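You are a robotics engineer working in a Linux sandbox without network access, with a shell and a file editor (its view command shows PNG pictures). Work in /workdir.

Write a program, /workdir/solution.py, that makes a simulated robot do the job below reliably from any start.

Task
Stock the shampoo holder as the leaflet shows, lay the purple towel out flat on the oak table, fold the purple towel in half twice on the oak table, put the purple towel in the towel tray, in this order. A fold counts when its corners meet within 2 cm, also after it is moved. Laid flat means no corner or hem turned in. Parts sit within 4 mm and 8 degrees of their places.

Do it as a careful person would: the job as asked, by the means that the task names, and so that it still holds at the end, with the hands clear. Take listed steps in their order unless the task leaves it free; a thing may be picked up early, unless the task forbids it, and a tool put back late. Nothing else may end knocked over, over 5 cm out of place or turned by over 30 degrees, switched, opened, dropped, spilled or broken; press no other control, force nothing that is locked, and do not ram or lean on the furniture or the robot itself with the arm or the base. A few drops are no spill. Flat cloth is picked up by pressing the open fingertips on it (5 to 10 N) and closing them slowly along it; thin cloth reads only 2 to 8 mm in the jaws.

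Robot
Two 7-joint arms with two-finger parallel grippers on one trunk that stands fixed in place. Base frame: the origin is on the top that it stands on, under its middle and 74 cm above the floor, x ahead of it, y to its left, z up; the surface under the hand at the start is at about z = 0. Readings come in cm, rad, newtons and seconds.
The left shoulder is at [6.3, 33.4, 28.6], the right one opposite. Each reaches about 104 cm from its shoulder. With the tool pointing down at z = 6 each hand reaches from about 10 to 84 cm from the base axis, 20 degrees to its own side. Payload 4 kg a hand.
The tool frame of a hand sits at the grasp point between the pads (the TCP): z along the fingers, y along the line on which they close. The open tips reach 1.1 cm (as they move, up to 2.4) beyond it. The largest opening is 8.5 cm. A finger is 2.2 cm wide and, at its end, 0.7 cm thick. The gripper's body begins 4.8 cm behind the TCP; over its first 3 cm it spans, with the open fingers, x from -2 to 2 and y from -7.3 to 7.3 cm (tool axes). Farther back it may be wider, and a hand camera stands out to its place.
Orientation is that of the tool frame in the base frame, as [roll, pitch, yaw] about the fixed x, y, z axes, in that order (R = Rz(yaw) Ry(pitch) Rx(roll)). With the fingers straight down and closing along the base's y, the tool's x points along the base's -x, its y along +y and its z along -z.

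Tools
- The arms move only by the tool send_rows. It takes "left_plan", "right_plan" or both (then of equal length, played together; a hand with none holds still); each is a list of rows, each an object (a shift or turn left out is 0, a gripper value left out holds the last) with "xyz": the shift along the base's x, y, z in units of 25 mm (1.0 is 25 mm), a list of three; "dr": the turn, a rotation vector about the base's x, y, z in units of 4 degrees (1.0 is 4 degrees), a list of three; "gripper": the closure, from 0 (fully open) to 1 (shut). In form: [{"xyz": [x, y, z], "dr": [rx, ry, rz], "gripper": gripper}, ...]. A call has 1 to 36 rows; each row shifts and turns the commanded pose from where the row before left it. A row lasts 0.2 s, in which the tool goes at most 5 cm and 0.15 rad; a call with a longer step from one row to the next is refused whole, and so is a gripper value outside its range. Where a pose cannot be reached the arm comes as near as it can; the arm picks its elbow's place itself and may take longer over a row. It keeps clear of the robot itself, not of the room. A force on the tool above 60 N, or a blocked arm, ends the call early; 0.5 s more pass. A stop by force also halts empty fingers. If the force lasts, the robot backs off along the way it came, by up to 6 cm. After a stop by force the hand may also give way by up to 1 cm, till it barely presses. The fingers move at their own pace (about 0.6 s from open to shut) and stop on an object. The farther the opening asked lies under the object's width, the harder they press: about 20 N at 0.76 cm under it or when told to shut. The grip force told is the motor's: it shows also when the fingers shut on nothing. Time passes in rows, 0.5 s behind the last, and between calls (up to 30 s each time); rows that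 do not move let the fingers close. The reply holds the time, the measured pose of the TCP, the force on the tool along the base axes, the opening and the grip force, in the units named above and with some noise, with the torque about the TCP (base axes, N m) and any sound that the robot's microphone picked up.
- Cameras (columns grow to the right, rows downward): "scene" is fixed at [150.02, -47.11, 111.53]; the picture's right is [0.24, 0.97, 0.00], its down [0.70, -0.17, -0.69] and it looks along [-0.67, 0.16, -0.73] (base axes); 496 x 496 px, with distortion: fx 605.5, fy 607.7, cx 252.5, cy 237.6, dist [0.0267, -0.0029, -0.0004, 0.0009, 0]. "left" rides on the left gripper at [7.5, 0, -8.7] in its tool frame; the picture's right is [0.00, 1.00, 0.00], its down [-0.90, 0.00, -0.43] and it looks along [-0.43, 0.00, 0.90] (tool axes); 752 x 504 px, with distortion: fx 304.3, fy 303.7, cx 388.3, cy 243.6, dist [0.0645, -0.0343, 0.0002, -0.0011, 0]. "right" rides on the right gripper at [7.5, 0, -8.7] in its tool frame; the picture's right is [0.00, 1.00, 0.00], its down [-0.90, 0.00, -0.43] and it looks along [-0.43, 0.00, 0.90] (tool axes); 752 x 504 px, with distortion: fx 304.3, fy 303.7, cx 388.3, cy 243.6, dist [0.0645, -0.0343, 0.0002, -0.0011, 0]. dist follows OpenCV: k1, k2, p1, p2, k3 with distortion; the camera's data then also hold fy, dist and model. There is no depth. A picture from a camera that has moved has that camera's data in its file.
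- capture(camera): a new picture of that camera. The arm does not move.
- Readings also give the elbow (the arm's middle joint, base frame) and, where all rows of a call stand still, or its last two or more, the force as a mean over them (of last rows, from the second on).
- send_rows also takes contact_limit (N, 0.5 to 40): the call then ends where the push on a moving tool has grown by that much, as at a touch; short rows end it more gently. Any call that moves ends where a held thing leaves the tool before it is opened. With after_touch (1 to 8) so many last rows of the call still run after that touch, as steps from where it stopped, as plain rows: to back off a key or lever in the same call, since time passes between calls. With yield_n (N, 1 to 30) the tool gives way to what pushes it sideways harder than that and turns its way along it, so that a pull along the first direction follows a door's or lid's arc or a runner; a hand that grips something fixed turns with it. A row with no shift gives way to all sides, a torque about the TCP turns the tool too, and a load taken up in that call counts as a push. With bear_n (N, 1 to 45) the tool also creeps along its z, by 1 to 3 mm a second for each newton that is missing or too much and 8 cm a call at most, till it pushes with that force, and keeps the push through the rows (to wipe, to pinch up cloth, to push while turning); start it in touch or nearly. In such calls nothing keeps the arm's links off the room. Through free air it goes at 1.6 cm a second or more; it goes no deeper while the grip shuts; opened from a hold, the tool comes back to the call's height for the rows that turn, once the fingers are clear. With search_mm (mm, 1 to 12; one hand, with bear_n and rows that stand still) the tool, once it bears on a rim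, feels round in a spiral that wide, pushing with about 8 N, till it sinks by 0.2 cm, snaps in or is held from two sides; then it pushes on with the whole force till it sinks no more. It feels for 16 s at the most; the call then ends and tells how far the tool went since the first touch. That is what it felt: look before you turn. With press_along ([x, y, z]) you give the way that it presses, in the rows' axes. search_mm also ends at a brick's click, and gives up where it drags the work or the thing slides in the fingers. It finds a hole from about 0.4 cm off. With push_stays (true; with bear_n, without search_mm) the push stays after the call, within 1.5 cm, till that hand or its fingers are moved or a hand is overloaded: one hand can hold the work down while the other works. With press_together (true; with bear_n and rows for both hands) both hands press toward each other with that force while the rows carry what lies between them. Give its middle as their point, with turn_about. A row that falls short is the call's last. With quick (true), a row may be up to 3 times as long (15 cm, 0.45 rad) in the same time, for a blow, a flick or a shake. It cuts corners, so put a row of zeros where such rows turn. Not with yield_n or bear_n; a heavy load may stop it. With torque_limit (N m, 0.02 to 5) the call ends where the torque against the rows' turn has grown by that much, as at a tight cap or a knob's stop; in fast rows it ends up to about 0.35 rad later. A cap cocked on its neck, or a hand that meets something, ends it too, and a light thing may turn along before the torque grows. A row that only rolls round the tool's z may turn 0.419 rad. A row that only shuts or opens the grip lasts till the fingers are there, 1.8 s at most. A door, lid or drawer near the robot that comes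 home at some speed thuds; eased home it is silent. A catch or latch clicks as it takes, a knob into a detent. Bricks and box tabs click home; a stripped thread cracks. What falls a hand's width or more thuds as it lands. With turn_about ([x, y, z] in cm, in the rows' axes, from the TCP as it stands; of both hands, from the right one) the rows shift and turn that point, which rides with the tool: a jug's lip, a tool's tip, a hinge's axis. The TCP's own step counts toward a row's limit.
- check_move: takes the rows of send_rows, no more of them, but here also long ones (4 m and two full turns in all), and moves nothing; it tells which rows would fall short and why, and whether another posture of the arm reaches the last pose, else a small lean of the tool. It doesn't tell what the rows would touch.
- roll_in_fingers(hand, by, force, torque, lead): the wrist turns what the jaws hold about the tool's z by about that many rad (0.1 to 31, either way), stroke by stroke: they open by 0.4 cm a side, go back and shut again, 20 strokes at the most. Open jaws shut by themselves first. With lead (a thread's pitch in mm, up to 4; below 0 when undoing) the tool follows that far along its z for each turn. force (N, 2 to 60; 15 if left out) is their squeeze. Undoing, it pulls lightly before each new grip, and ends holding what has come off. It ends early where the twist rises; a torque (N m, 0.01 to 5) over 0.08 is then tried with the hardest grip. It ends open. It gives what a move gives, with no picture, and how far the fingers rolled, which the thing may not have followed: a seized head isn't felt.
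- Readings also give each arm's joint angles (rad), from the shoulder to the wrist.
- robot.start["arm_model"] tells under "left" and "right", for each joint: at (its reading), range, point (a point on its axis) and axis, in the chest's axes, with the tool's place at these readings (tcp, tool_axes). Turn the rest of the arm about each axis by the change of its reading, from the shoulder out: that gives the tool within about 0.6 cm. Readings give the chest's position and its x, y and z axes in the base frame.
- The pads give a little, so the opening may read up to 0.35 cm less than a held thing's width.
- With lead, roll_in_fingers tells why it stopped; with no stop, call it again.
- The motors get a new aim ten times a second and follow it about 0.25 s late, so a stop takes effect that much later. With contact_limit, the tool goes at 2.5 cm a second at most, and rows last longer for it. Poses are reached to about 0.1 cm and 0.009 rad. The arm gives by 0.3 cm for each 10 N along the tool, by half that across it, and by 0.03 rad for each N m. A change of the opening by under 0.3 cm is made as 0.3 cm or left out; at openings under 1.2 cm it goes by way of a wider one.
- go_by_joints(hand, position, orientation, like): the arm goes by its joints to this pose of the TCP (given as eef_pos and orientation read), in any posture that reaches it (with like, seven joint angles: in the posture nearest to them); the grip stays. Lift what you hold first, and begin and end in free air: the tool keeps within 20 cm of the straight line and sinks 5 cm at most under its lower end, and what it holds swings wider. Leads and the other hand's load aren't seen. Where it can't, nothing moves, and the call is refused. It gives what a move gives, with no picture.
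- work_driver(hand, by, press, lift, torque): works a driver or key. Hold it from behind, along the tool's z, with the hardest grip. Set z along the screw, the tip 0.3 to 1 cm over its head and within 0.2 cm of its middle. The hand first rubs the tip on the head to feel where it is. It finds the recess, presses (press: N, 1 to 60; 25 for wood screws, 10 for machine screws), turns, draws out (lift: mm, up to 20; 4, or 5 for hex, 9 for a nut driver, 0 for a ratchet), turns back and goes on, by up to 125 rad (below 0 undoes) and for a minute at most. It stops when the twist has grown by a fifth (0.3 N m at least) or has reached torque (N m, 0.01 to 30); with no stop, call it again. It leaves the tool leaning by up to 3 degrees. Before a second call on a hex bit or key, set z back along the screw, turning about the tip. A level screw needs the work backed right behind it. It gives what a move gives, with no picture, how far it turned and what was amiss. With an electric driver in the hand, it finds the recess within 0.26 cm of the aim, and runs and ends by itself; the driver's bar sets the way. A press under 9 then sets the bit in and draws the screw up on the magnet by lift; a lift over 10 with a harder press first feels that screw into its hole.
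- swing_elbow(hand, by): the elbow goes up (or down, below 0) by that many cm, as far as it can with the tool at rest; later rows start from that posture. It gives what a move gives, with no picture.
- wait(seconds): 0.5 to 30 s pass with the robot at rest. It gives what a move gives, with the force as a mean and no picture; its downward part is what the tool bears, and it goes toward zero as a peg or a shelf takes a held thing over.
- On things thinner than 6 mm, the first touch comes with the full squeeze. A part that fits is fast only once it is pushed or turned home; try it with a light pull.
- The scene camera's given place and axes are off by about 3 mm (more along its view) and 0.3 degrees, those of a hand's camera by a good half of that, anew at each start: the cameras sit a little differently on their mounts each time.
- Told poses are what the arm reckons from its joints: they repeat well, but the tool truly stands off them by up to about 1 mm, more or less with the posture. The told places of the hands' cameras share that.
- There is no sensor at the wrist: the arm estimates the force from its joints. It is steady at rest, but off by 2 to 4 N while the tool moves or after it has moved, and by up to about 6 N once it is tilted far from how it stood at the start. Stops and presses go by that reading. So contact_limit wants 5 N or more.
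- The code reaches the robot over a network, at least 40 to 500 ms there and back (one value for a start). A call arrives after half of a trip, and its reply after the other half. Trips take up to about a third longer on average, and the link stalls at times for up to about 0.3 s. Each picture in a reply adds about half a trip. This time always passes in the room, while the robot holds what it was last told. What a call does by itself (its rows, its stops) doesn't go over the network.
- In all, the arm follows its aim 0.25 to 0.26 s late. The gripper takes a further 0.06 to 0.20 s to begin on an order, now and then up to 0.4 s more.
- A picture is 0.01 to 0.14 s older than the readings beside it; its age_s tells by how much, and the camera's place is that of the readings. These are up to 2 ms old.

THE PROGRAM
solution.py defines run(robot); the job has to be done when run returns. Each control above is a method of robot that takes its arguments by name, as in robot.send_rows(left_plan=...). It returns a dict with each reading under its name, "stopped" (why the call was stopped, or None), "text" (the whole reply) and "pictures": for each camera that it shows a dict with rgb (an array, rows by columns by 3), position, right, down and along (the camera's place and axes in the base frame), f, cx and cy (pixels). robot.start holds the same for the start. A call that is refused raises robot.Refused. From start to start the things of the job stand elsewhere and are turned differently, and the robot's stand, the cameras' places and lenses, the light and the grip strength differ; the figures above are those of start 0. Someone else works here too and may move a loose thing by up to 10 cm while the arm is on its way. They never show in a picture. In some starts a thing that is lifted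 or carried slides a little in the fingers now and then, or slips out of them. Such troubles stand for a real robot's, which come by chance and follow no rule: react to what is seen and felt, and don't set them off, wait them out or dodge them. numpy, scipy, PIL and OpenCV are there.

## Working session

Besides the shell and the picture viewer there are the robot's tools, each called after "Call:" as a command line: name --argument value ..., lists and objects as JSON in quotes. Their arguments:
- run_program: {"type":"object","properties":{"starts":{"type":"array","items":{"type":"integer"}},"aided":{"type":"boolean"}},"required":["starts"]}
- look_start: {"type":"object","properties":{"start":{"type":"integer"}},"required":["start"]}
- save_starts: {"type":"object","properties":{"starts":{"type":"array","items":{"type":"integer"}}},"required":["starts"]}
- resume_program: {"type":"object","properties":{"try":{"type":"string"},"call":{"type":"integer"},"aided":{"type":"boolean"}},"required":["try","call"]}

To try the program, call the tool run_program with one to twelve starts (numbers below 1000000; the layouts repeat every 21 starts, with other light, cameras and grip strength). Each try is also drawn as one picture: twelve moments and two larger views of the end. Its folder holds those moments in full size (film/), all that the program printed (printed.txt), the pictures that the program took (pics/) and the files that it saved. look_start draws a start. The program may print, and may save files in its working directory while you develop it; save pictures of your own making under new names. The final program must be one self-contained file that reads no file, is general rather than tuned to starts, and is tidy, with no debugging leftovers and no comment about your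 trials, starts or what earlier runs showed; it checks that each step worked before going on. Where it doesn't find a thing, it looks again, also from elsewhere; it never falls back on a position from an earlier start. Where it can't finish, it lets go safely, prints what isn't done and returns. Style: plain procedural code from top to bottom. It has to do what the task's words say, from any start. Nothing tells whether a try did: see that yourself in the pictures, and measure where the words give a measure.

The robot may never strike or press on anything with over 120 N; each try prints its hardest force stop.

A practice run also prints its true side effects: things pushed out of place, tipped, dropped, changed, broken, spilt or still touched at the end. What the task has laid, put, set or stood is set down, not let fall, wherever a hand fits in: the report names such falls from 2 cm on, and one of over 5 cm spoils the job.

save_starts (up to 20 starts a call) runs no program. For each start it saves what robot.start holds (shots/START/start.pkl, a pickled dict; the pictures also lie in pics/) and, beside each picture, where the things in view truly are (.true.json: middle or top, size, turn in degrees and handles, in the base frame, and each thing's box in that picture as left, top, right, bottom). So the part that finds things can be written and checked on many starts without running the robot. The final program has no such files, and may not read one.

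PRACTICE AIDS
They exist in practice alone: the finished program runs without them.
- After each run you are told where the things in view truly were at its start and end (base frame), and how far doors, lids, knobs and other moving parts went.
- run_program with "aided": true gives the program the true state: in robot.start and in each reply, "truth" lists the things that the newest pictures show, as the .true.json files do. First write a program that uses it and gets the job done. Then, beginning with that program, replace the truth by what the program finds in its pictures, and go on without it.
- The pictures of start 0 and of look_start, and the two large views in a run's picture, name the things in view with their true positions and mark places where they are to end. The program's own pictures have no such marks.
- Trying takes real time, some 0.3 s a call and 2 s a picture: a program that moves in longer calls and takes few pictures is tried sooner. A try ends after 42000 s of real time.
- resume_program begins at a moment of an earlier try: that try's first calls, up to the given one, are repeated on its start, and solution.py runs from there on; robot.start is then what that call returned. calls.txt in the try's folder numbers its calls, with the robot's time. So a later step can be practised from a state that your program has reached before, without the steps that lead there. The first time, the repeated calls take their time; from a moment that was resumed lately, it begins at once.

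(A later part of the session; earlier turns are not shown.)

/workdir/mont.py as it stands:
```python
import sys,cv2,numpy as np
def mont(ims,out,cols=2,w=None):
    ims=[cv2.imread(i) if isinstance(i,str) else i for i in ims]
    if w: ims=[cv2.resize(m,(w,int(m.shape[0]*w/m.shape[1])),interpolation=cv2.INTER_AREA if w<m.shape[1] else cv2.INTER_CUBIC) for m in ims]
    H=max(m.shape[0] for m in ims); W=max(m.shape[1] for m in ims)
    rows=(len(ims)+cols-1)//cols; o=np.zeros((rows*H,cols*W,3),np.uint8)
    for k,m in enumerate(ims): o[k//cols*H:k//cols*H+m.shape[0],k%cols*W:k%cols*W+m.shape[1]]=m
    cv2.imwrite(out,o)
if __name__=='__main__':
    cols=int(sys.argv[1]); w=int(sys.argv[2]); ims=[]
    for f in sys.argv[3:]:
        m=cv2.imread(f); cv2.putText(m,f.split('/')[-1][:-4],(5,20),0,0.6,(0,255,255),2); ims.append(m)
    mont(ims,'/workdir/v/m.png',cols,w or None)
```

View /workdir/v/m.png

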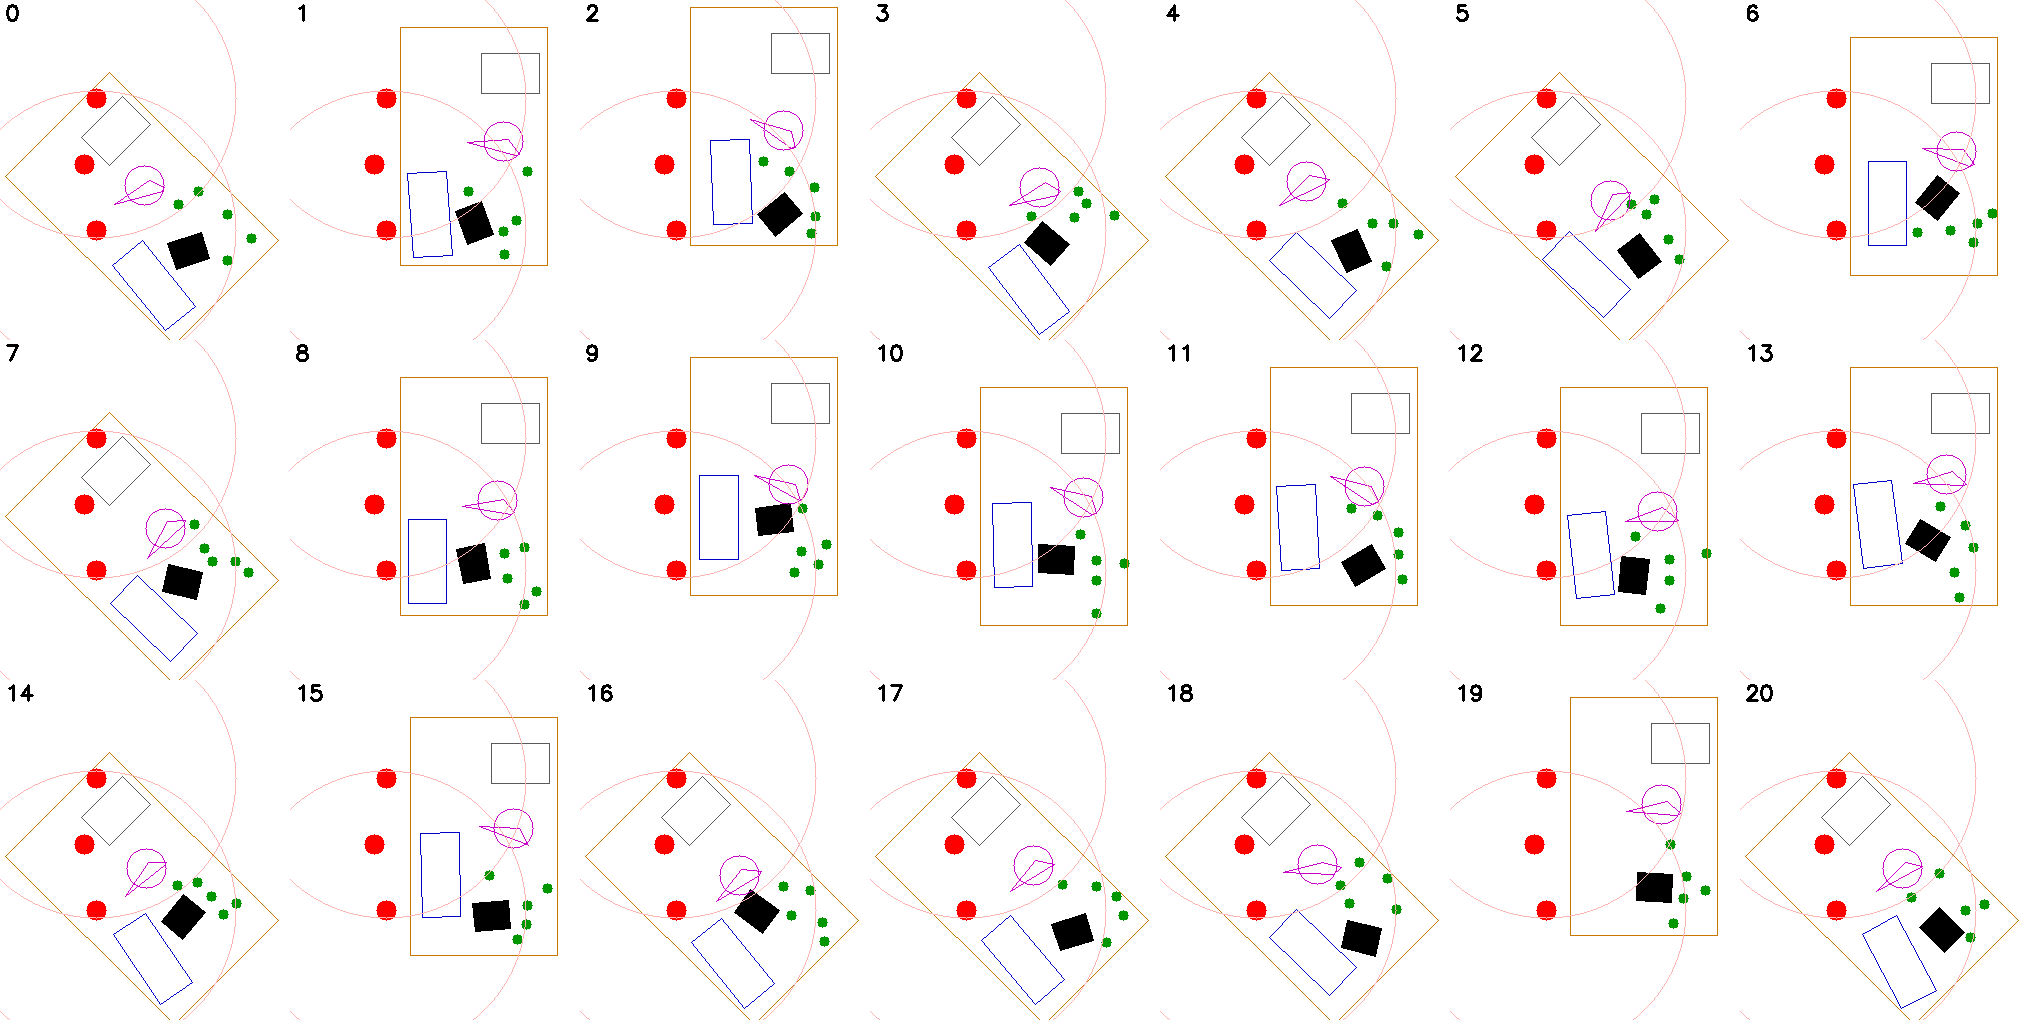

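```bash
cd /workdir && for d in runs/00[5-9]* runs/010*; do echo == $d; ls $d | head -20 | tr '\n' ' '; echo; cat $d/log.txt $d/printed.txt 2>/dev/null | grep -E "towel (scene|left)" | cut -c1-170 | awk 'NR%1==0' | tail -14; done; cat exp/e5.py exp/e6.py
```

```text
== runs/005_start1
calls.txt film film.png pics printed.txt solution.py 
   towel left {'centre': [64.0, 11.5, 2.0], 'corners': [[76.1, 6.7, 2.4], [68.2, 21.5, 0.7], [49.6, 17.2, 0.8], [49.7, 8.2, 0.5]], 'top_z': 5.7, 'own_corners': [[67.2, 12
   towel left {'centre': [63.7, 11.5, 2.7], 'corners': [[76.0, 6.7, 2.4], [68.2, 21.5, 0.6], [49.5, 17.4, 4.4], [49.4, 8.3, 7.4]], 'top_z': 8.2, 'own_corners': [[67.2, 12
   towel scene {'centre': [63.7, 11.5, 2.6], 'corners': [[76.0, 6.7, 2.4], [68.2, 21.5, 0.6], [49.5, 17.4, 4.4], [49.4, 8.3, 7.4]], 'top_z': 8.1, 'own_corners': [[67.2, 1
   towel scene {'centre': [63.0, 11.0, 11.9], 'corners': [[71.1, 14.6, 0.3], [59.0, 16.1, 30.6], [50.1, 6.1, 14.3], [70.1, 3.7, 1.8]], 'top_z': 33.5, 'own_corners': [[65.
   towel scene {'centre': [60.9, 12.0, 17.0], 'corners': [[65.3, 17.3, 7.5], [53.9, 13.8, 2.8], [53.5, 6.8, 15.8], [64.5, 6.2, 3.7]], 'top_z': 40.5, 'own_corners': [[53.6
   towel left {'centre': [61.0, 12.1, 17.0], 'corners': [[68.2, 13.6, 0.8], [54.7, 14.1, 8.2], [53.1, 8.0, 15.7], [64.2, 5.1, 3.2]], 'top_z': 40.5, 'own_corners': [[53.6,
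   towel scene {'centre': [61.0, 12.1, 17.0], 'corners': [[68.2, 13.6, 0.8], [54.7, 14.1, 8.2], [53.0, 8.1, 15.7], [64.1, 5.1, 3.2]], 'top_z': 40.5, 'own_corners': [[53.6
== runs/006_start1
calls.txt film film.png pics printed.txt solution.py 
   towel scene {'centre': [44.9, 59.5, 26.7], 'corners': [[50.1, 56.1, 12.7], [44.9, 67.9, 8.4], [35.1, 61.1, 12.5], [39.6, 52.1, 26.6]], 'top_z': 50.8, 'own_corners': [[
   towel scene {'centre': [42.8, 51.3, 15.1], 'corners': [[50.2, 60.1, 1.3], [41.9, 62.2, 0.4], [34.4, 46.8, 2.8], [46.0, 42.2, 12.7]], 'top_z': 38.7, 'own_corners': [[36
   towel scene {'centre': [43.1, 34.8, 0.8], 'corners': [[54.9, 19.8, 0.3], [47.5, 59.0, 0.3], [28.8, 42.1, 0.3], [41.0, 12.6, 0.7]], 'top_z': 3.5, 'own_corners': [[35.8,
   towel left {'centre': [43.0, 34.8, 0.8], 'corners': [[55.1, 19.8, 0.4], [47.5, 59.0, 0.3], [28.8, 42.1, 0.3], [42.3, 9.8, 0.3]], 'top_z': 3.4, 'own_corners': [[35.8, 4
== runs/006_start10
calls.txt film film.png pics printed.txt solution.py 
   towel scene {'centre': [45.0, 49.0, 26.5], 'corners': [[50.3, 44.6, 7.3], [46.4, 55.5, 7.8], [35.9, 53.5, 12.1], [44.3, 41.3, 30.6]], 'top_z': 50.5, 'own_corners': [[3
   towel scene {'centre': [42.8, 41.0, 15.2], 'corners': [[50.6, 48.9, 1.6], [40.7, 51.1, 0.6], [35.0, 37.2, 0.3], [45.7, 32.0, 12.9]], 'top_z': 38.7, 'own_corners': [[35
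   towel scene {'centre': [42.8, 24.9, 1.2], 'corners': [[47.4, 4.3, 0.3], [48.2, 48.5, 0.3], [36.7, 42.9, 0.9], [40.9, 2.7, 1.1]], 'top_z': 3.9, 'own_corners': [[35.1, 3
   towel left {'centre': [42.8, 25.0, 1.1], 'corners': [[48.3, 6.0, 0.4], [48.2, 48.5, 0.3], [36.7, 42.9, 0.9], [42.7, 0.1, 0.3]], 'top_z': 3.7, 'own_corners': [[35.1, 32
== runs/006_start12
calls.txt film film.png pics printed.txt solution.py 
   towel scene {'centre': [61.7, -3.5, 2.1], 'corners': [[74.2, -5.3, 3.2], [64.3, 6.6, 0.3], [46.9, -0.1, 1.6], [45.3, -8.7, 0.6]], 'top_z': 5.8, 'own_corners': [[64.2, 
   towel scene {'centre': [61.7, -3.5, 2.1], 'corners': [[74.2, -5.3, 3.2], [64.3, 6.6, 0.3], [46.9, -0.1, 1.6], [45.3, -8.7, 0.6]], 'top_z': 5.8, 'own_corners': [[64.2, 
   towel scene {'centre': [61.7, -3.5, 2.1], 'corners': [[74.2, -5.3, 3.2], [64.3, 6.6, 0.3], [46.9, -0.1, 1.6], [45.3, -8.7, 0.6]], 'top_z': 5.8, 'own_corners': [[64.2, 
   towel left {'centre': [61.7, -3.5, 2.1], 'corners': [[74.2, -5.3, 3.2], [64.3, 6.6, 0.3], [46.9, -0.1, 1.6], [45.3, -8.7, 0.6]], 'top_z': 5.8, 'own_corners': [[64.2, -
== runs/006_start8
calls.txt film film.png pics printed.txt solution.py 
   towel scene {'centre': [44.9, 55.4, 26.8], 'corners': [[49.0, 61.8, 5.4], [34.6, 57.7, 12.8], [38.8, 47.9, 26.1], [49.1, 47.1, 29.6]], 'top_z': 50.8, 'own_corners': [[
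   towel scene {'centre': [43.2, 46.2, 15.3], 'corners': [[50.4, 55.6, 1.5], [43.2, 57.8, 1.0], [37.2, 42.3, 0.3], [45.8, 37.5, 12.7]], 'top_z': 38.8, 'own_corners': [[37
   towel scene {'centre': [42.6, 29.8, 1.2], 'corners': [[48.1, 10.9, 0.3], [46.6, 53.3, 0.3], [36.5, 48.6, 0.9], [41.0, 7.7, 0.8]], 'top_z': 3.9, 'own_corners': [[37.4, 
   towel left {'centre': [42.6, 29.9, 1.1], 'corners': [[48.3, 11.1, 0.3], [46.6, 53.3, 0.3], [36.5, 48.6, 0.9], [42.5, 5.2, 0.3]], 'top_z': 3.5, 'own_corners': [[37.4, 3
== runs/007_start10
calls.txt film film.png log.txt pics printed.txt solution.py 
   towel scene [[35.1, 32.4, 0.3], [48.2, 48.5, 0.3], [54.5, 23.3, 0.3], [42.7, 0.1, 0.3]] 3.7 0.62
   towel scene [[35.1, 32.5, 0.3], [47.6, 47.1, 0.3], [53.4, 22.3, 1.3], [43.5, 1.1, 0.3]] 3.6 0.62
   towel scene [[35.4, 34.1, 0.3], [47.6, 47.2, 9.2], [53.2, 22.1, 9.0], [43.3, 2.9, 0.3]] 10.2 0.61
   towel scene [[35.8, 35.3, 0.3], [47.4, 46.9, 9.2], [53.4, 19.8, 9.0], [42.9, 4.4, 0.3]] 10.2 0.61
   towel scene [[35.8, 35.3, 0.3], [47.4, 46.9, 9.2], [53.5, 17.8, 9.1], [42.9, 4.4, 0.3]] 10.2 0.61
   towel scene [[35.7, 35.5, 0.3], [47.4, 46.9, 9.2], [53.4, 15.7, 9.0], [42.7, 4.5, 0.3]] 10.2 0.61
   towel scene [[35.7, 35.5, 0.3], [47.4, 46.9, 9.2], [53.4, 13.8, 9.0], [42.4, 4.4, 0.3]] 10.2 0.57
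   towel scene [[35.7, 35.5, 0.3], [47.4, 46.9, 9.2], [53.4, 11.7, 9.1], [41.7, 4.0, 0.3]] 10.2 0.57
   towel scene [[35.8, 35.5, 0.3], [47.4, 46.6, 8.9], [53.4, 9.8, 9.0], [41.0, 3.6, 0.3]] 10.4 0.57
   towel scene [[35.8, 35.5, 0.3], [47.4, 46.2, 8.8], [53.3, 8.3, 9.1], [40.8, 3.5, 0.3]] 10.4 0.56
   towel left [[35.8, 35.5, 0.3], [47.4, 46.2, 8.8], [53.3, 8.3, 9.1], [40.8, 3.4, 0.3]] 10.4 0.56
== runs/008_start10
calls.txt film film.png log.txt pics printed.txt solution.py 
   towel scene [[35.4, 34.1, 0.3], [47.6, 47.2, 9.2], [53.2, 22.1, 9.0], [43.3, 2.9, 0.3]] 10.2 0.61
   towel scene [[35.5, 47.8, 11.8], [42.1, 44.1, 33.6], [41.9, 7.1, 34.5], [41.3, 5.6, 8.5]] 34.6 0.26
   towel scene [[34.6, 47.4, 11.9], [42.1, 44.0, 33.6], [41.8, 7.2, 34.5], [42.4, 5.6, 8.6]] 34.6 0.26
   towel scene [[23.7, 49.6, 11.7], [29.9, 46.0, 33.5], [29.8, 9.1, 34.6], [28.6, 7.3, 8.7]] 34.6 0.28
   towel scene [[27.7, 52.0, 0.3], [51.3, 47.0, 0.9], [51.0, 10.2, 1.8], [26.6, 8.5, 0.5]] 2.1 0.92
   towel scene [[27.6, 52.0, 0.3], [51.9, 48.5, 0.8], [51.5, 10.1, 2.5], [26.6, 8.5, 0.4]] 2.5 0.93
   towel scene [[27.6, 52.0, 0.3], [53.5, 49.0, 0.3], [52.1, 9.4, 1.5], [26.6, 8.5, 0.4]] 2.1 0.94
   towel left [[27.6, 52.0, 0.3], [53.5, 49.0, 0.3], [52.1, 9.4, 1.5], [26.6, 8.5, 0.4]] 2.1 0.94
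== runs/009_start10
calls.txt film film.png log.txt pics printed.txt solution.py 
   towel scene [[27.6, 52.0, 0.3], [53.5, 49.0, 0.3], [52.1, 9.4, 1.5], [26.6, 8.5, 0.4]] 2.1 0.94
   towel scene [[28.2, 47.8, 0.3], [53.2, 45.7, 0.5], [52.8, 3.8, 0.3], [26.8, 4.7, 0.5]] 1.5 0.98
   towel left [[32.3, 47.5, 6.1], [53.2, 45.7, 0.5], [52.7, 3.7, 0.3], [31.1, 4.7, 6.3]] 7.6 0.88
   towel left [[31.5, 47.5, 6.4], [53.2, 45.7, 0.5], [52.7, 3.7, 0.3], [30.4, 4.7, 6.6]] 7.3 0.89
   towel left [[31.0, 47.2, 7.4], [53.2, 45.6, 0.5], [51.6, 3.0, 0.3], [28.3, 4.8, 7.6]] 7.6 0.92
   towel left [[32.5, 47.3, 7.0], [53.2, 45.6, 0.5], [51.6, 3.0, 0.3], [29.7, 4.8, 8.1]] 8.1 0.88
   towel left [[31.1, 46.5, 7.5], [53.2, 45.6, 0.5], [51.5, 3.0, 0.3], [28.5, 4.6, 7.4]] 7.5 0.91
   towel left [[28.3, 47.3, 1.2], [53.2, 45.6, 0.5], [51.5, 3.0, 0.3], [25.4, 4.5, 0.9]] 1.4 0.99
   towel left [[29.7, 46.5, 7.5], [52.3, 46.0, 0.3], [50.2, 3.0, 0.3], [26.9, 4.8, 7.7]] 7.7 0.92
   towel left [[32.1, 47.0, 6.7], [52.0, 46.1, 0.3], [50.3, 3.0, 0.3], [29.4, 5.0, 8.0]] 8.2 0.87
== runs/010_start10
calls.txt film film.png log.txt pics printed.txt solution.py 
   towel scene [[28.2, 47.8, 0.3], [53.2, 45.7, 0.5], [52.8, 3.8, 0.3], [26.8, 4.7, 0.5]] 1.5 0.98
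   towel scene [[51.9, 45.6, 1.0], [53.3, 45.7, 0.5], [52.7, 3.4, 0.4], [51.4, 4.5, 1.9]] 2.9 0.49
   towel left [[51.9, 45.6, 1.0], [53.3, 45.7, 0.5], [52.7, 3.4, 0.4], [51.4, 4.5, 1.9]] 2.9 0.49
   towel left [[53.3, 45.8, 2.0], [52.9, 46.1, 0.3], [50.9, 3.2, 0.3], [50.1, 4.8, 2.0]] 2.1 0.5
   towel scene [[53.3, 45.8, 2.0], [52.9, 46.1, 0.3], [51.2, 3.0, 0.3], [50.5, 3.3, 1.4]] 2.1 0.5
   towel left [[53.3, 45.8, 2.0], [52.9, 46.1, 0.3], [51.2, 3.0, 0.3], [50.5, 3.3, 1.4]] 2.1 0.5
   towel left [[52.9, 43.9, 4.8], [51.7, 45.8, 0.3], [51.3, 3.2, 0.3], [50.7, 3.4, 1.4]] 4.8 0.49
   towel scene [[51.0, 4.3, 5.8], [49.6, 8.7, 2.6], [51.4, 2.7, 0.3], [50.8, 2.9, 1.2]] 5.8 0.24
   towel left [[51.0, 4.3, 5.8], [49.6, 8.7, 2.6], [51.4, 2.7, 0.3], [50.8, 2.9, 1.2]] 5.8 0.24
   towel scene [[51.6, 1.1, 0.9], [50.7, 2.1, 2.5], [51.4, 2.7, 0.3], [50.8, 2.8, 0.9]] 4.4 0.27
   towel left [[51.6, 1.1, 0.9], [50.7, 2.1, 2.5], [51.4, 2.7, 0.3], [50.8, 2.8, 0.9]] 4.4 0.27
   towel left [[51.6, 1.1, 0.9], [50.7, 2.1, 2.5], [51.4, 2.7, 0.3], [50.8, 2.8, 0.9]] 4.4 0.27
def run(robot):
    init(robot); C=own()
    L,R=pos('left'),pos('right')
    path({'left':[([42,44,36],None)],'right':[([42,7,36],None)]}); show('up'); own()
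    path({'left':[([42,44,36],None)],'right':[([42,7,36],None)]}); show('up'); own()
    path({'left':[([30,46,36],None)],'right':[([30,9,36],None)]}); show('up'); own()
    path({'left':[([22,47,36],None),([26,47,26],None),([48,47,6],None),([51,47,3.3],None)],'right':[([22,10,36],None),([26,10,26],None),([48,10,6],None),([51,10,3.3],None)]},step=2); show('laid'); own()
    grip(HANDS,G_of(4)); show('open'); own()
    path({h:[(pos(h)+[0,0,20],None)] for h in HANDS}); own()
    go('right',[50,-20,30],np.pi); go('left',[38,28,30],np.pi,-0.445); cap('left')
def run(robot):
    init(robot); C=own()
    go('left',[45,50,20],np.pi)
    d=unit([-1,1]); nip({'right':(C[2,:2],d)},w=5,out=0)
    p=pos('right'); path({'right':[(p+[0,0,2],None),(p+[1,-5.5,2],None),(p+[1,-5.5,0.7],None)]},step=1); show('pull','right')
    grip('right',G_of(5)); move({'right':(pos('right')+[0,0,10],None)}); C=own(); print('BASE',G['s']['clock'])
    for kw in [dict(w=4,out=0.5,n=4),dict(w=3,out=0.5,n=4),dict(w=2.5,out=0.7,n=3),dict(w=4,out=0.5,n=1),dict(w=3,out=0.5,n=4,roll=0.12),dict(w=3,out=0.5,n=4,roll=0.3),dict(w=4,out=1.5,n=4,anchor=0),dict(w=5,out=0.5,n=6)]:
        print(kw,G['s']['clock'])
        e=unit(C[3,:2]-C[0,:2]); d=np.array([-e[1],e[0]])
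        nip({'left':(C[0,:2]+e*1.8,d),'right':(C[3,:2]-e*1.8,d,np.arctan2(d[1],d[0])-np.pi/2)},**kw)
        P={h:pos(h) for h in HANDS}; C1=tc(); print('   moved',np.round(C1-C,1).tolist())
        path({h:[(P[h]+[*(d*1),6],None)] for h in HANDS}); C1=tc(); show('up')
        print('   rel',np.round(C1[0]-pos('left'),1),np.round(C1[3]-pos('right'),1)); cap('left'); cap('right')
        path({h:[(P[h]+[0,0,0.5],None)] for h in HANDS}); grip(HANDS,G_of(6)); path({h:[(P[h]+[0,0,6],None)] for h in HANDS}); C=tc(); print('   after',C.tolist())
```

```bash
cd /workdir && cat exp/e3.py exp/e4.py | cut -c1-260; python3 mont.py 3 640 $(ls runs/006_start1/pics/*left.png | tail -1) $(ls runs/006_start10/pics/*left.png | tail -1) $(ls runs/006_start8/pics/*left.png | tail -1) $(ls runs/008_start10/pics/*left.png | tail -1) $(ls runs/010_start10/pics/*left.png | sed -n '2p;7p')
```

```text
def run(robot):
    init(robot); T=G['T']; y0=T['oak table']['top'][1]
    C=np.array(T['purple towel']['own_corners']); W=np.array(T['purple towel']['centre'])
    go('right',[50,-45,35],np.pi/2)
    d=W[:2]-C[3,:2]; d/=np.linalg.norm(d)
    xy=C[3,:2]+d*2.5
    pinch('left',xy,np.arctan2(d[1],d[0])+np.pi/2,4.0)
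    a=np.array([44,y0+48,52.]); b=np.array([44,y0+4,3.5])
    path({'left':[([xy[0],xy[1],12],None),([xy[0]+5,xy[1],35],down(np.pi/2)),([xy[0],xy[1]+5,52],lean('left',xy,np.pi/2,0.5)),(a,lean('left',a,np.pi/2,0.5))]}); show('hang','left'); cap('scene')
    go('left',[44,y0+40,40],np.pi,step=2); cap('scene')
    path({'left':[([44,y0+15,12],None),(b,None)]},step=2); show('laid','left'); cap('scene')
    grip('left',0.4); move({'left':(b+[0,0,15],None)}); 
    go('left',[40,y0+26,30],np.pi,-0.445); cap('left')
def run(robot):
    init(robot); C=own()
    go('left',[45,45,20],np.pi)
    d=unit([-0.6,-0.8])
    scoop('right',C[2,:2],d)
    d=unit([-0.45,-0.9]); 
    scoop('left',C[1,:2],d); own()
    L,R=pos('left'),pos('right')
    path({'left':[(L+[0,0,15],None),([40,46,36],None)],'right':[(R+[0,0,15],None),([40,16,36],None)]}); show('up'); own()
    for h in HANDS: go(h,pos(h),facing(h,pos(h),[1,0]))
    for k in range(8):
        move({'right':(pos('right')+[0,-2,0],None)},step=1); show('st'); C=own()
        if G['s']['right_force'][1]-G['s']['left_force'][1]>8: break
    cap('left'); cap('right')
```

View /workdir/v/m.png

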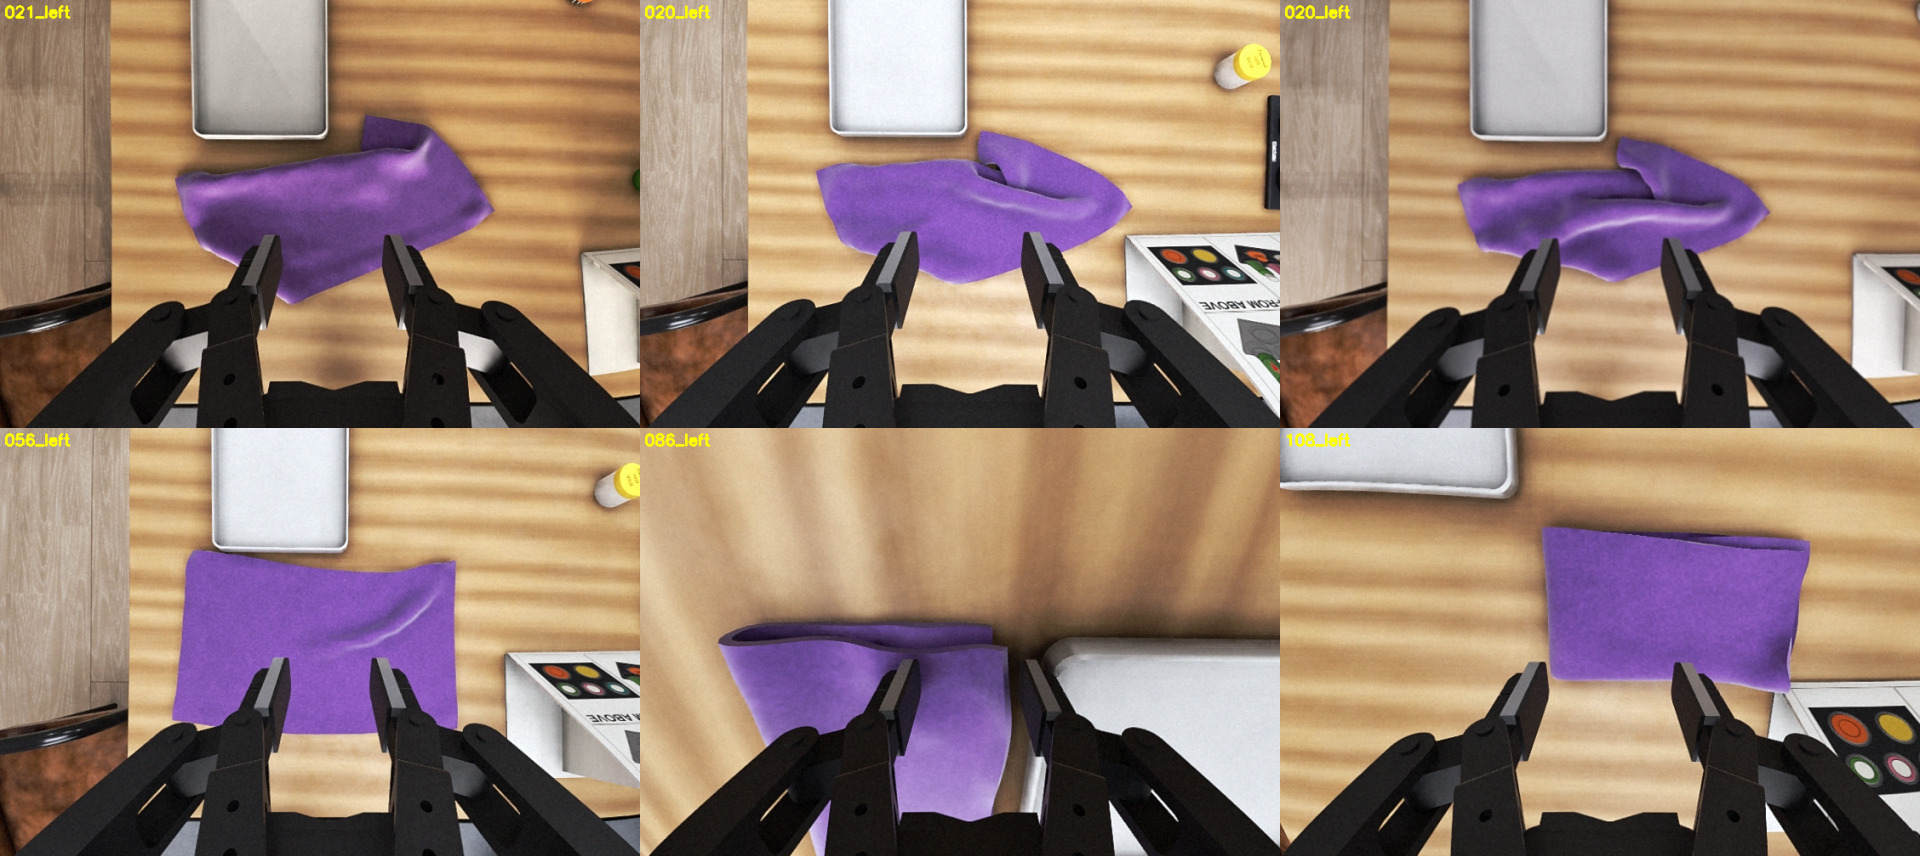

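```bash
cd /workdir && grep -h "calib" runs/02[0-3]*/log.txt | cut -c1-100; grep -hE "press|shut|laid|^0|^[0-9][0-9]:" runs/010_start10/log.txt | cut -c1-200; grep -hE "^\{|moved|rel|after|shut" runs/009_start10/log.txt | cut -c1-170 | head -60
```

```text
[63] calib right [[59.38, -30.22, 0.55], [59.68, -30.02, 0.55], [59.54, -30.46, 0.55], [59.64, -30.4
[78] calib right [[49.87, -35.47, 1.47], [49.74, -35.34, 1.46], [49.64, -35.51, 1.47], [49.7, -35.74
[70] calib right [[51.67, -18.28, 2.6], [51.87, -18.35, 2.6], [51.87, -18.28, 2.59], [51.93, -18.18,
[75] calib right [[49.48, -36.3, 0.86], [49.54, -36.2, 0.87], [49.44, -36.27, 0.86], [49.38, -36.37,
[72] calib right [[58.88, -36.09, 0.06], [58.9, -36.03, 0.08], [58.65, -36.0, 0.08], [58.69, -36.05,
[70] calib right [[46.1, -33.71, 2.51], [46.21, -33.6, 2.51], [45.95, -33.44, 2.5], [45.85, -33.51, 
[71] calib right [[59.22, -44.22, 0.28], [59.46, -44.24, 0.29], [59.51, -43.95, 0.29], [59.27, -43.6
[66] calib right [[58.26, -47.14, 2.89], [58.4, -47.07, 2.89], [58.44, -46.91, 2.89], [58.4, -46.77,
[73] calib right [[60.41, -21.59, -0.06], [60.32, -21.37, -0.05], [60.09, -21.28, -0.05], [59.98, -2
[65] calib right [[58.66, -42.8, 2.36], [58.68, -42.71, 2.35], [58.53, -42.87, 2.34], [58.54, -42.88
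[73] calib right [[52.44, -43.19, 0.31], [52.38, -43.16, 0.31], [52.14, -43.14, 0.31], [52.07, -43.3
[76] calib right [[50.07, -29.2, 1.91], [50.22, -29.37, 1.91], [50.44, -29.4, 1.91], [50.39, -29.26,
[73] calib right [[57.93, -24.77, 0.68], [57.99, -24.73, 0.68], [57.9, -24.69, 0.68], [57.81, -24.7,
[72] calib right [[46.02, -39.66, 2.43], [46.08, -39.64, 2.43], [46.27, -39.43, 2.43], [46.06, -39.3
[79] calib right [53.6, -43.03, 0.14, 0.09, -0.25] 0.024
[68] calib right [52.57, -45.65, 0.02, -0.1, 0.13] 0.026
[70] calib right [56.63, -16.72, 0.06, 0.01, 0.03] 0.029
[67] calib right [48.88, -38.81, 0.25, 0.12, -0.11] 0.021
[73] calib right [52.56, -45.65, 0.01, -0.08, 0.13] 0.024
[77] calib right [56.62, -16.71, 0.06, 0.01, 0.03] 0.026
[73] calib right [48.91, -38.82, 0.23, 0.11, -0.09] 0.015
[70] calib right [49.65, -29.72, -0.01, 0.1, -0.18] 0.012
[74] calib right [55.09, -7.84, 0.05, 0.17, -0.01] 0.037
[68] calib right [50.73, -27.52, 0.03, 0.17, -0.25] 0.021
shut t=123.3 left p=[30.17, 45.86, 2.8] F=[-3.3, -1.7, 13.3] w=0.68 gf=26.2 
shut t=123.3 right p=[29.06, 6.58, 2.81] F=[-1.6, 1.1, 4.7] w=0.32 gf=11.1 
laid t=127.9 left p=[51.85, 43.99, 3.54] F=[-1.4, -0.4, 2.9] w=0.4 gf=14.6 
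laid t=127.9 right p=[51.44, 5.54, 3.56] F=[-1.2, 0.6, 2.5] w=0.24 gf=9.0 
01:[-1.4, -0.1, 0.5] 32:[-1.3, 1.1, 1.5] 03:[0.5, 41.1, -0.9] 12:[0.6, 42.3, 0.1]
01:[0.4, -0.3, 1.7] 32:[-0.8, 1.6, 1.7] 03:[3.2, 41.0, 0.0] 12:[2.0, 42.9, 0.0]
01:[0.4, -0.3, 1.7] 32:[-0.7, 0.3, 1.1] 03:[2.8, 42.5, 0.6] 12:[1.7, 43.1, 0.0]
shut t=142.6 left p=[46.89, 42.64, 2.96] F=[0.3, -1.3, 6.4] w=0.96 gf=37.7 
laid t=148.9 left p=[44.61, 5.76, 4.65] F=[1.3, -0.8, 3.3] w=0.96 gf=37.7 
01:[1.3, -4.3, 3.2] 32:[-0.6, 0.2, 0.9] 03:[0.1, 1.5, 4.6] 12:[-1.8, 6.0, 2.3]
01:[0.9, -1.1, -0.8] 32:[-0.6, 0.2, 0.9] 03:[0.7, -1.4, 1.7] 12:[-0.8, -0.1, 3.4]
01:[0.9, -1.0, -1.6] 32:[-0.6, 0.1, 0.6] 03:[0.8, -1.7, 0.0] 12:[-0.7, -0.6, 2.2]
shut t=109.3 right p=[48.74, 12.84, 2.81] F=[-0.9, 0.6, 5.9] w=0.52 gf=26.3 
{'w': 4, 'out': 0.5, 'n': 4} 114.6
shut t=123.9 left p=[31.38, 45.93, 2.71] F=[-0.4, -0.2, 4.6] w=0.4 gf=40.0 
shut t=123.9 right p=[30.24, 6.46, 2.75] F=[-0.2, -0.2, 6.1] w=0.44 gf=39.7 
   moved [[3.1, -0.3, 0.0], [0.0, 0.0, 0.0], [0.0, 0.0, 0.0], [3.3, 0.1, 0.1]]
   rel [-0.   1.6 -2.4] [-0.1 -1.6 -2.2]
   after [[28.2, 47.7, 0.3], [53.2, 45.7, 0.5], [52.7, 3.7, 0.3], [27.1, 4.7, 0.4]]
{'w': 3, 'out': 0.5, 'n': 4} 129.8
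shut t=135.7 left p=[30.39, 45.85, 2.72] F=[-1.0, -0.1, 6.9] w=0.32 gf=40.0 
shut t=135.7 right p=[29.28, 6.57, 2.79] F=[-0.6, 0.7, 5.8] w=0.28 gf=11.0 
   moved [[2.3, -0.1, 0.2], [0.0, 0.0, 0.0], [0.0, 0.0, 0.0], [2.3, 0.1, 0.4]]
   rel [ 0.1  1.7 -2.1] [ 0.  -1.7 -2. ]
   after [[28.4, 47.5, 1.2], [53.2, 45.7, 0.5], [51.9, 3.2, 0.3], [25.6, 4.7, 1.2]]
{'w': 2.5, 'out': 0.7, 'n': 3} 140.8
shut t=146.0 left p=[29.77, 45.67, 2.72] F=[-1.5, 0.4, 8.0] w=0.56 gf=4.6 
shut t=146.0 right p=[27.25, 6.48, 2.74] F=[-1.6, -1.4, 7.8] w=0.24 gf=40.0 
   moved [[1.6, -0.2, 0.5], [0.0, 0.0, 0.0], [-0.3, -0.2, 0.0], [1.6, 0.2, 0.7]]
   rel [ 0.2  1.6 -1.1] [-0.1 -1.5 -0.8]
   after [[28.3, 47.5, 1.5], [53.2, 45.6, 0.5], [51.6, 3.0, 0.3], [25.5, 4.8, 1.2]]
{'w': 4, 'out': 0.5, 'n': 1} 151.0
shut t=156.0 left p=[31.3, 45.58, 2.69] F=[-2.3, -1.6, 6.6] w=0.4 gf=39.8 
shut t=156.0 right p=[28.74, 6.46, 2.76] F=[-3.6, 1.1, 7.4] w=0.28 gf=39.9 
   moved [[3.1, -0.1, -0.3], [0.0, 0.0, 0.0], [0.0, 0.0, 0.0], [3.2, 0.2, 1.1]]
   rel [ 0.1  1.8 -1.6] [-0.1 -1.5 -0.4]
   after [[28.2, 47.3, 1.6], [53.2, 45.6, 0.5], [51.6, 3.0, 0.3], [25.4, 4.7, 0.7]]
{'w': 3, 'out': 0.5, 'n': 4, 'roll': 0.12} 161.6
shut t=172.5 left p=[29.99, 45.4, 2.68] F=[-0.4, -0.9, 1.8] w=0.36 gf=40.5 
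shut t=172.5 right p=[27.4, 6.41, 2.74] F=[-0.7, -0.3, 5.1] w=0.24 gf=39.9 
   moved [[2.0, -0.8, 0.1], [0.0, 0.0, 0.0], [-0.1, 0.0, 0.0], [2.0, 0.0, 0.8]]
   rel [ 0.2  1.1 -1. ] [ 0.1 -1.7 -1.2]
   after [[28.3, 47.3, 1.2], [53.2, 45.6, 0.5], [51.5, 3.0, 0.3], [25.4, 4.5, 0.9]]
{'w': 3, 'out': 0.5, 'n': 4, 'roll': 0.3} 178.1
shut t=182.7 left p=[28.71, 45.63, 4.89] F=[0.6, -0.7, -0.5] w=2.96 gf=0.0 
shut t=182.7 right p=[25.79, 6.22, 3.66] F=[0.1, 0.6, 0.2] w=3.04 gf=0.0 
   moved [[0.0, 0.0, 0.0], [0.0, 0.0, 0.0], [0.0, 0.0, 0.0], [0.0, 0.0, 0.0]]
   rel [-1.3  1.8 -9.7] [-1.4 -1.7 -8.8]
   after [[28.3, 47.3, 1.2], [53.2, 45.6, 0.5], [51.5, 3.0, 0.3], [25.4, 4.5, 0.9]]
{'w': 4, 'out': 1.5, 'n': 4, 'anchor': 0} 187.6
shut t=199.4 left p=[28.84, 45.43, 2.73] F=[3.0, -0.9, 5.7] w=0.68 gf=5.6 
shut t=199.4 right p=[26.13, 6.44, 2.75] F=[1.1, 0.8, 6.4] w=0.36 gf=12.1 
   moved [[0.7, -0.8, 0.5], [-0.7, 0.3, -0.2], [-1.1, -0.1, 0.0], [0.6, 0.4, 1.0]]
   rel [ 0.   1.1 -1. ] [-0.2 -1.5 -0.8]
   after [[27.1, 47.3, 1.2], [52.3, 46.0, 0.3], [50.2, 3.0, 0.3], [24.1, 4.5, 1.0]]
{'w': 5, 'out': 0.5, 'n': 6} 204.4
shut t=210.6 left p=[31.24, 45.3, 2.71] F=[-1.8, -1.1, 7.2] w=0.64 gf=20.8 
shut t=210.6 right p=[28.47, 6.14, 2.75] F=[-2.1, 0.6, 6.2] w=0.8 gf=4.5 
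   moved [[4.0, -0.3, -0.3], [0.0, 0.0, 0.0], [0.0, 0.0, 0.0], [4.4, 0.6, 1.1]]
   rel [-0.1  1.7 -1.9] [-0.  -1.  -0.6]
   after [[26.5, 47.0, 0.7], [52.0, 46.1, 0.3], [50.4, 3.1, 0.3], [24.9, 4.4, 0.8]]
```

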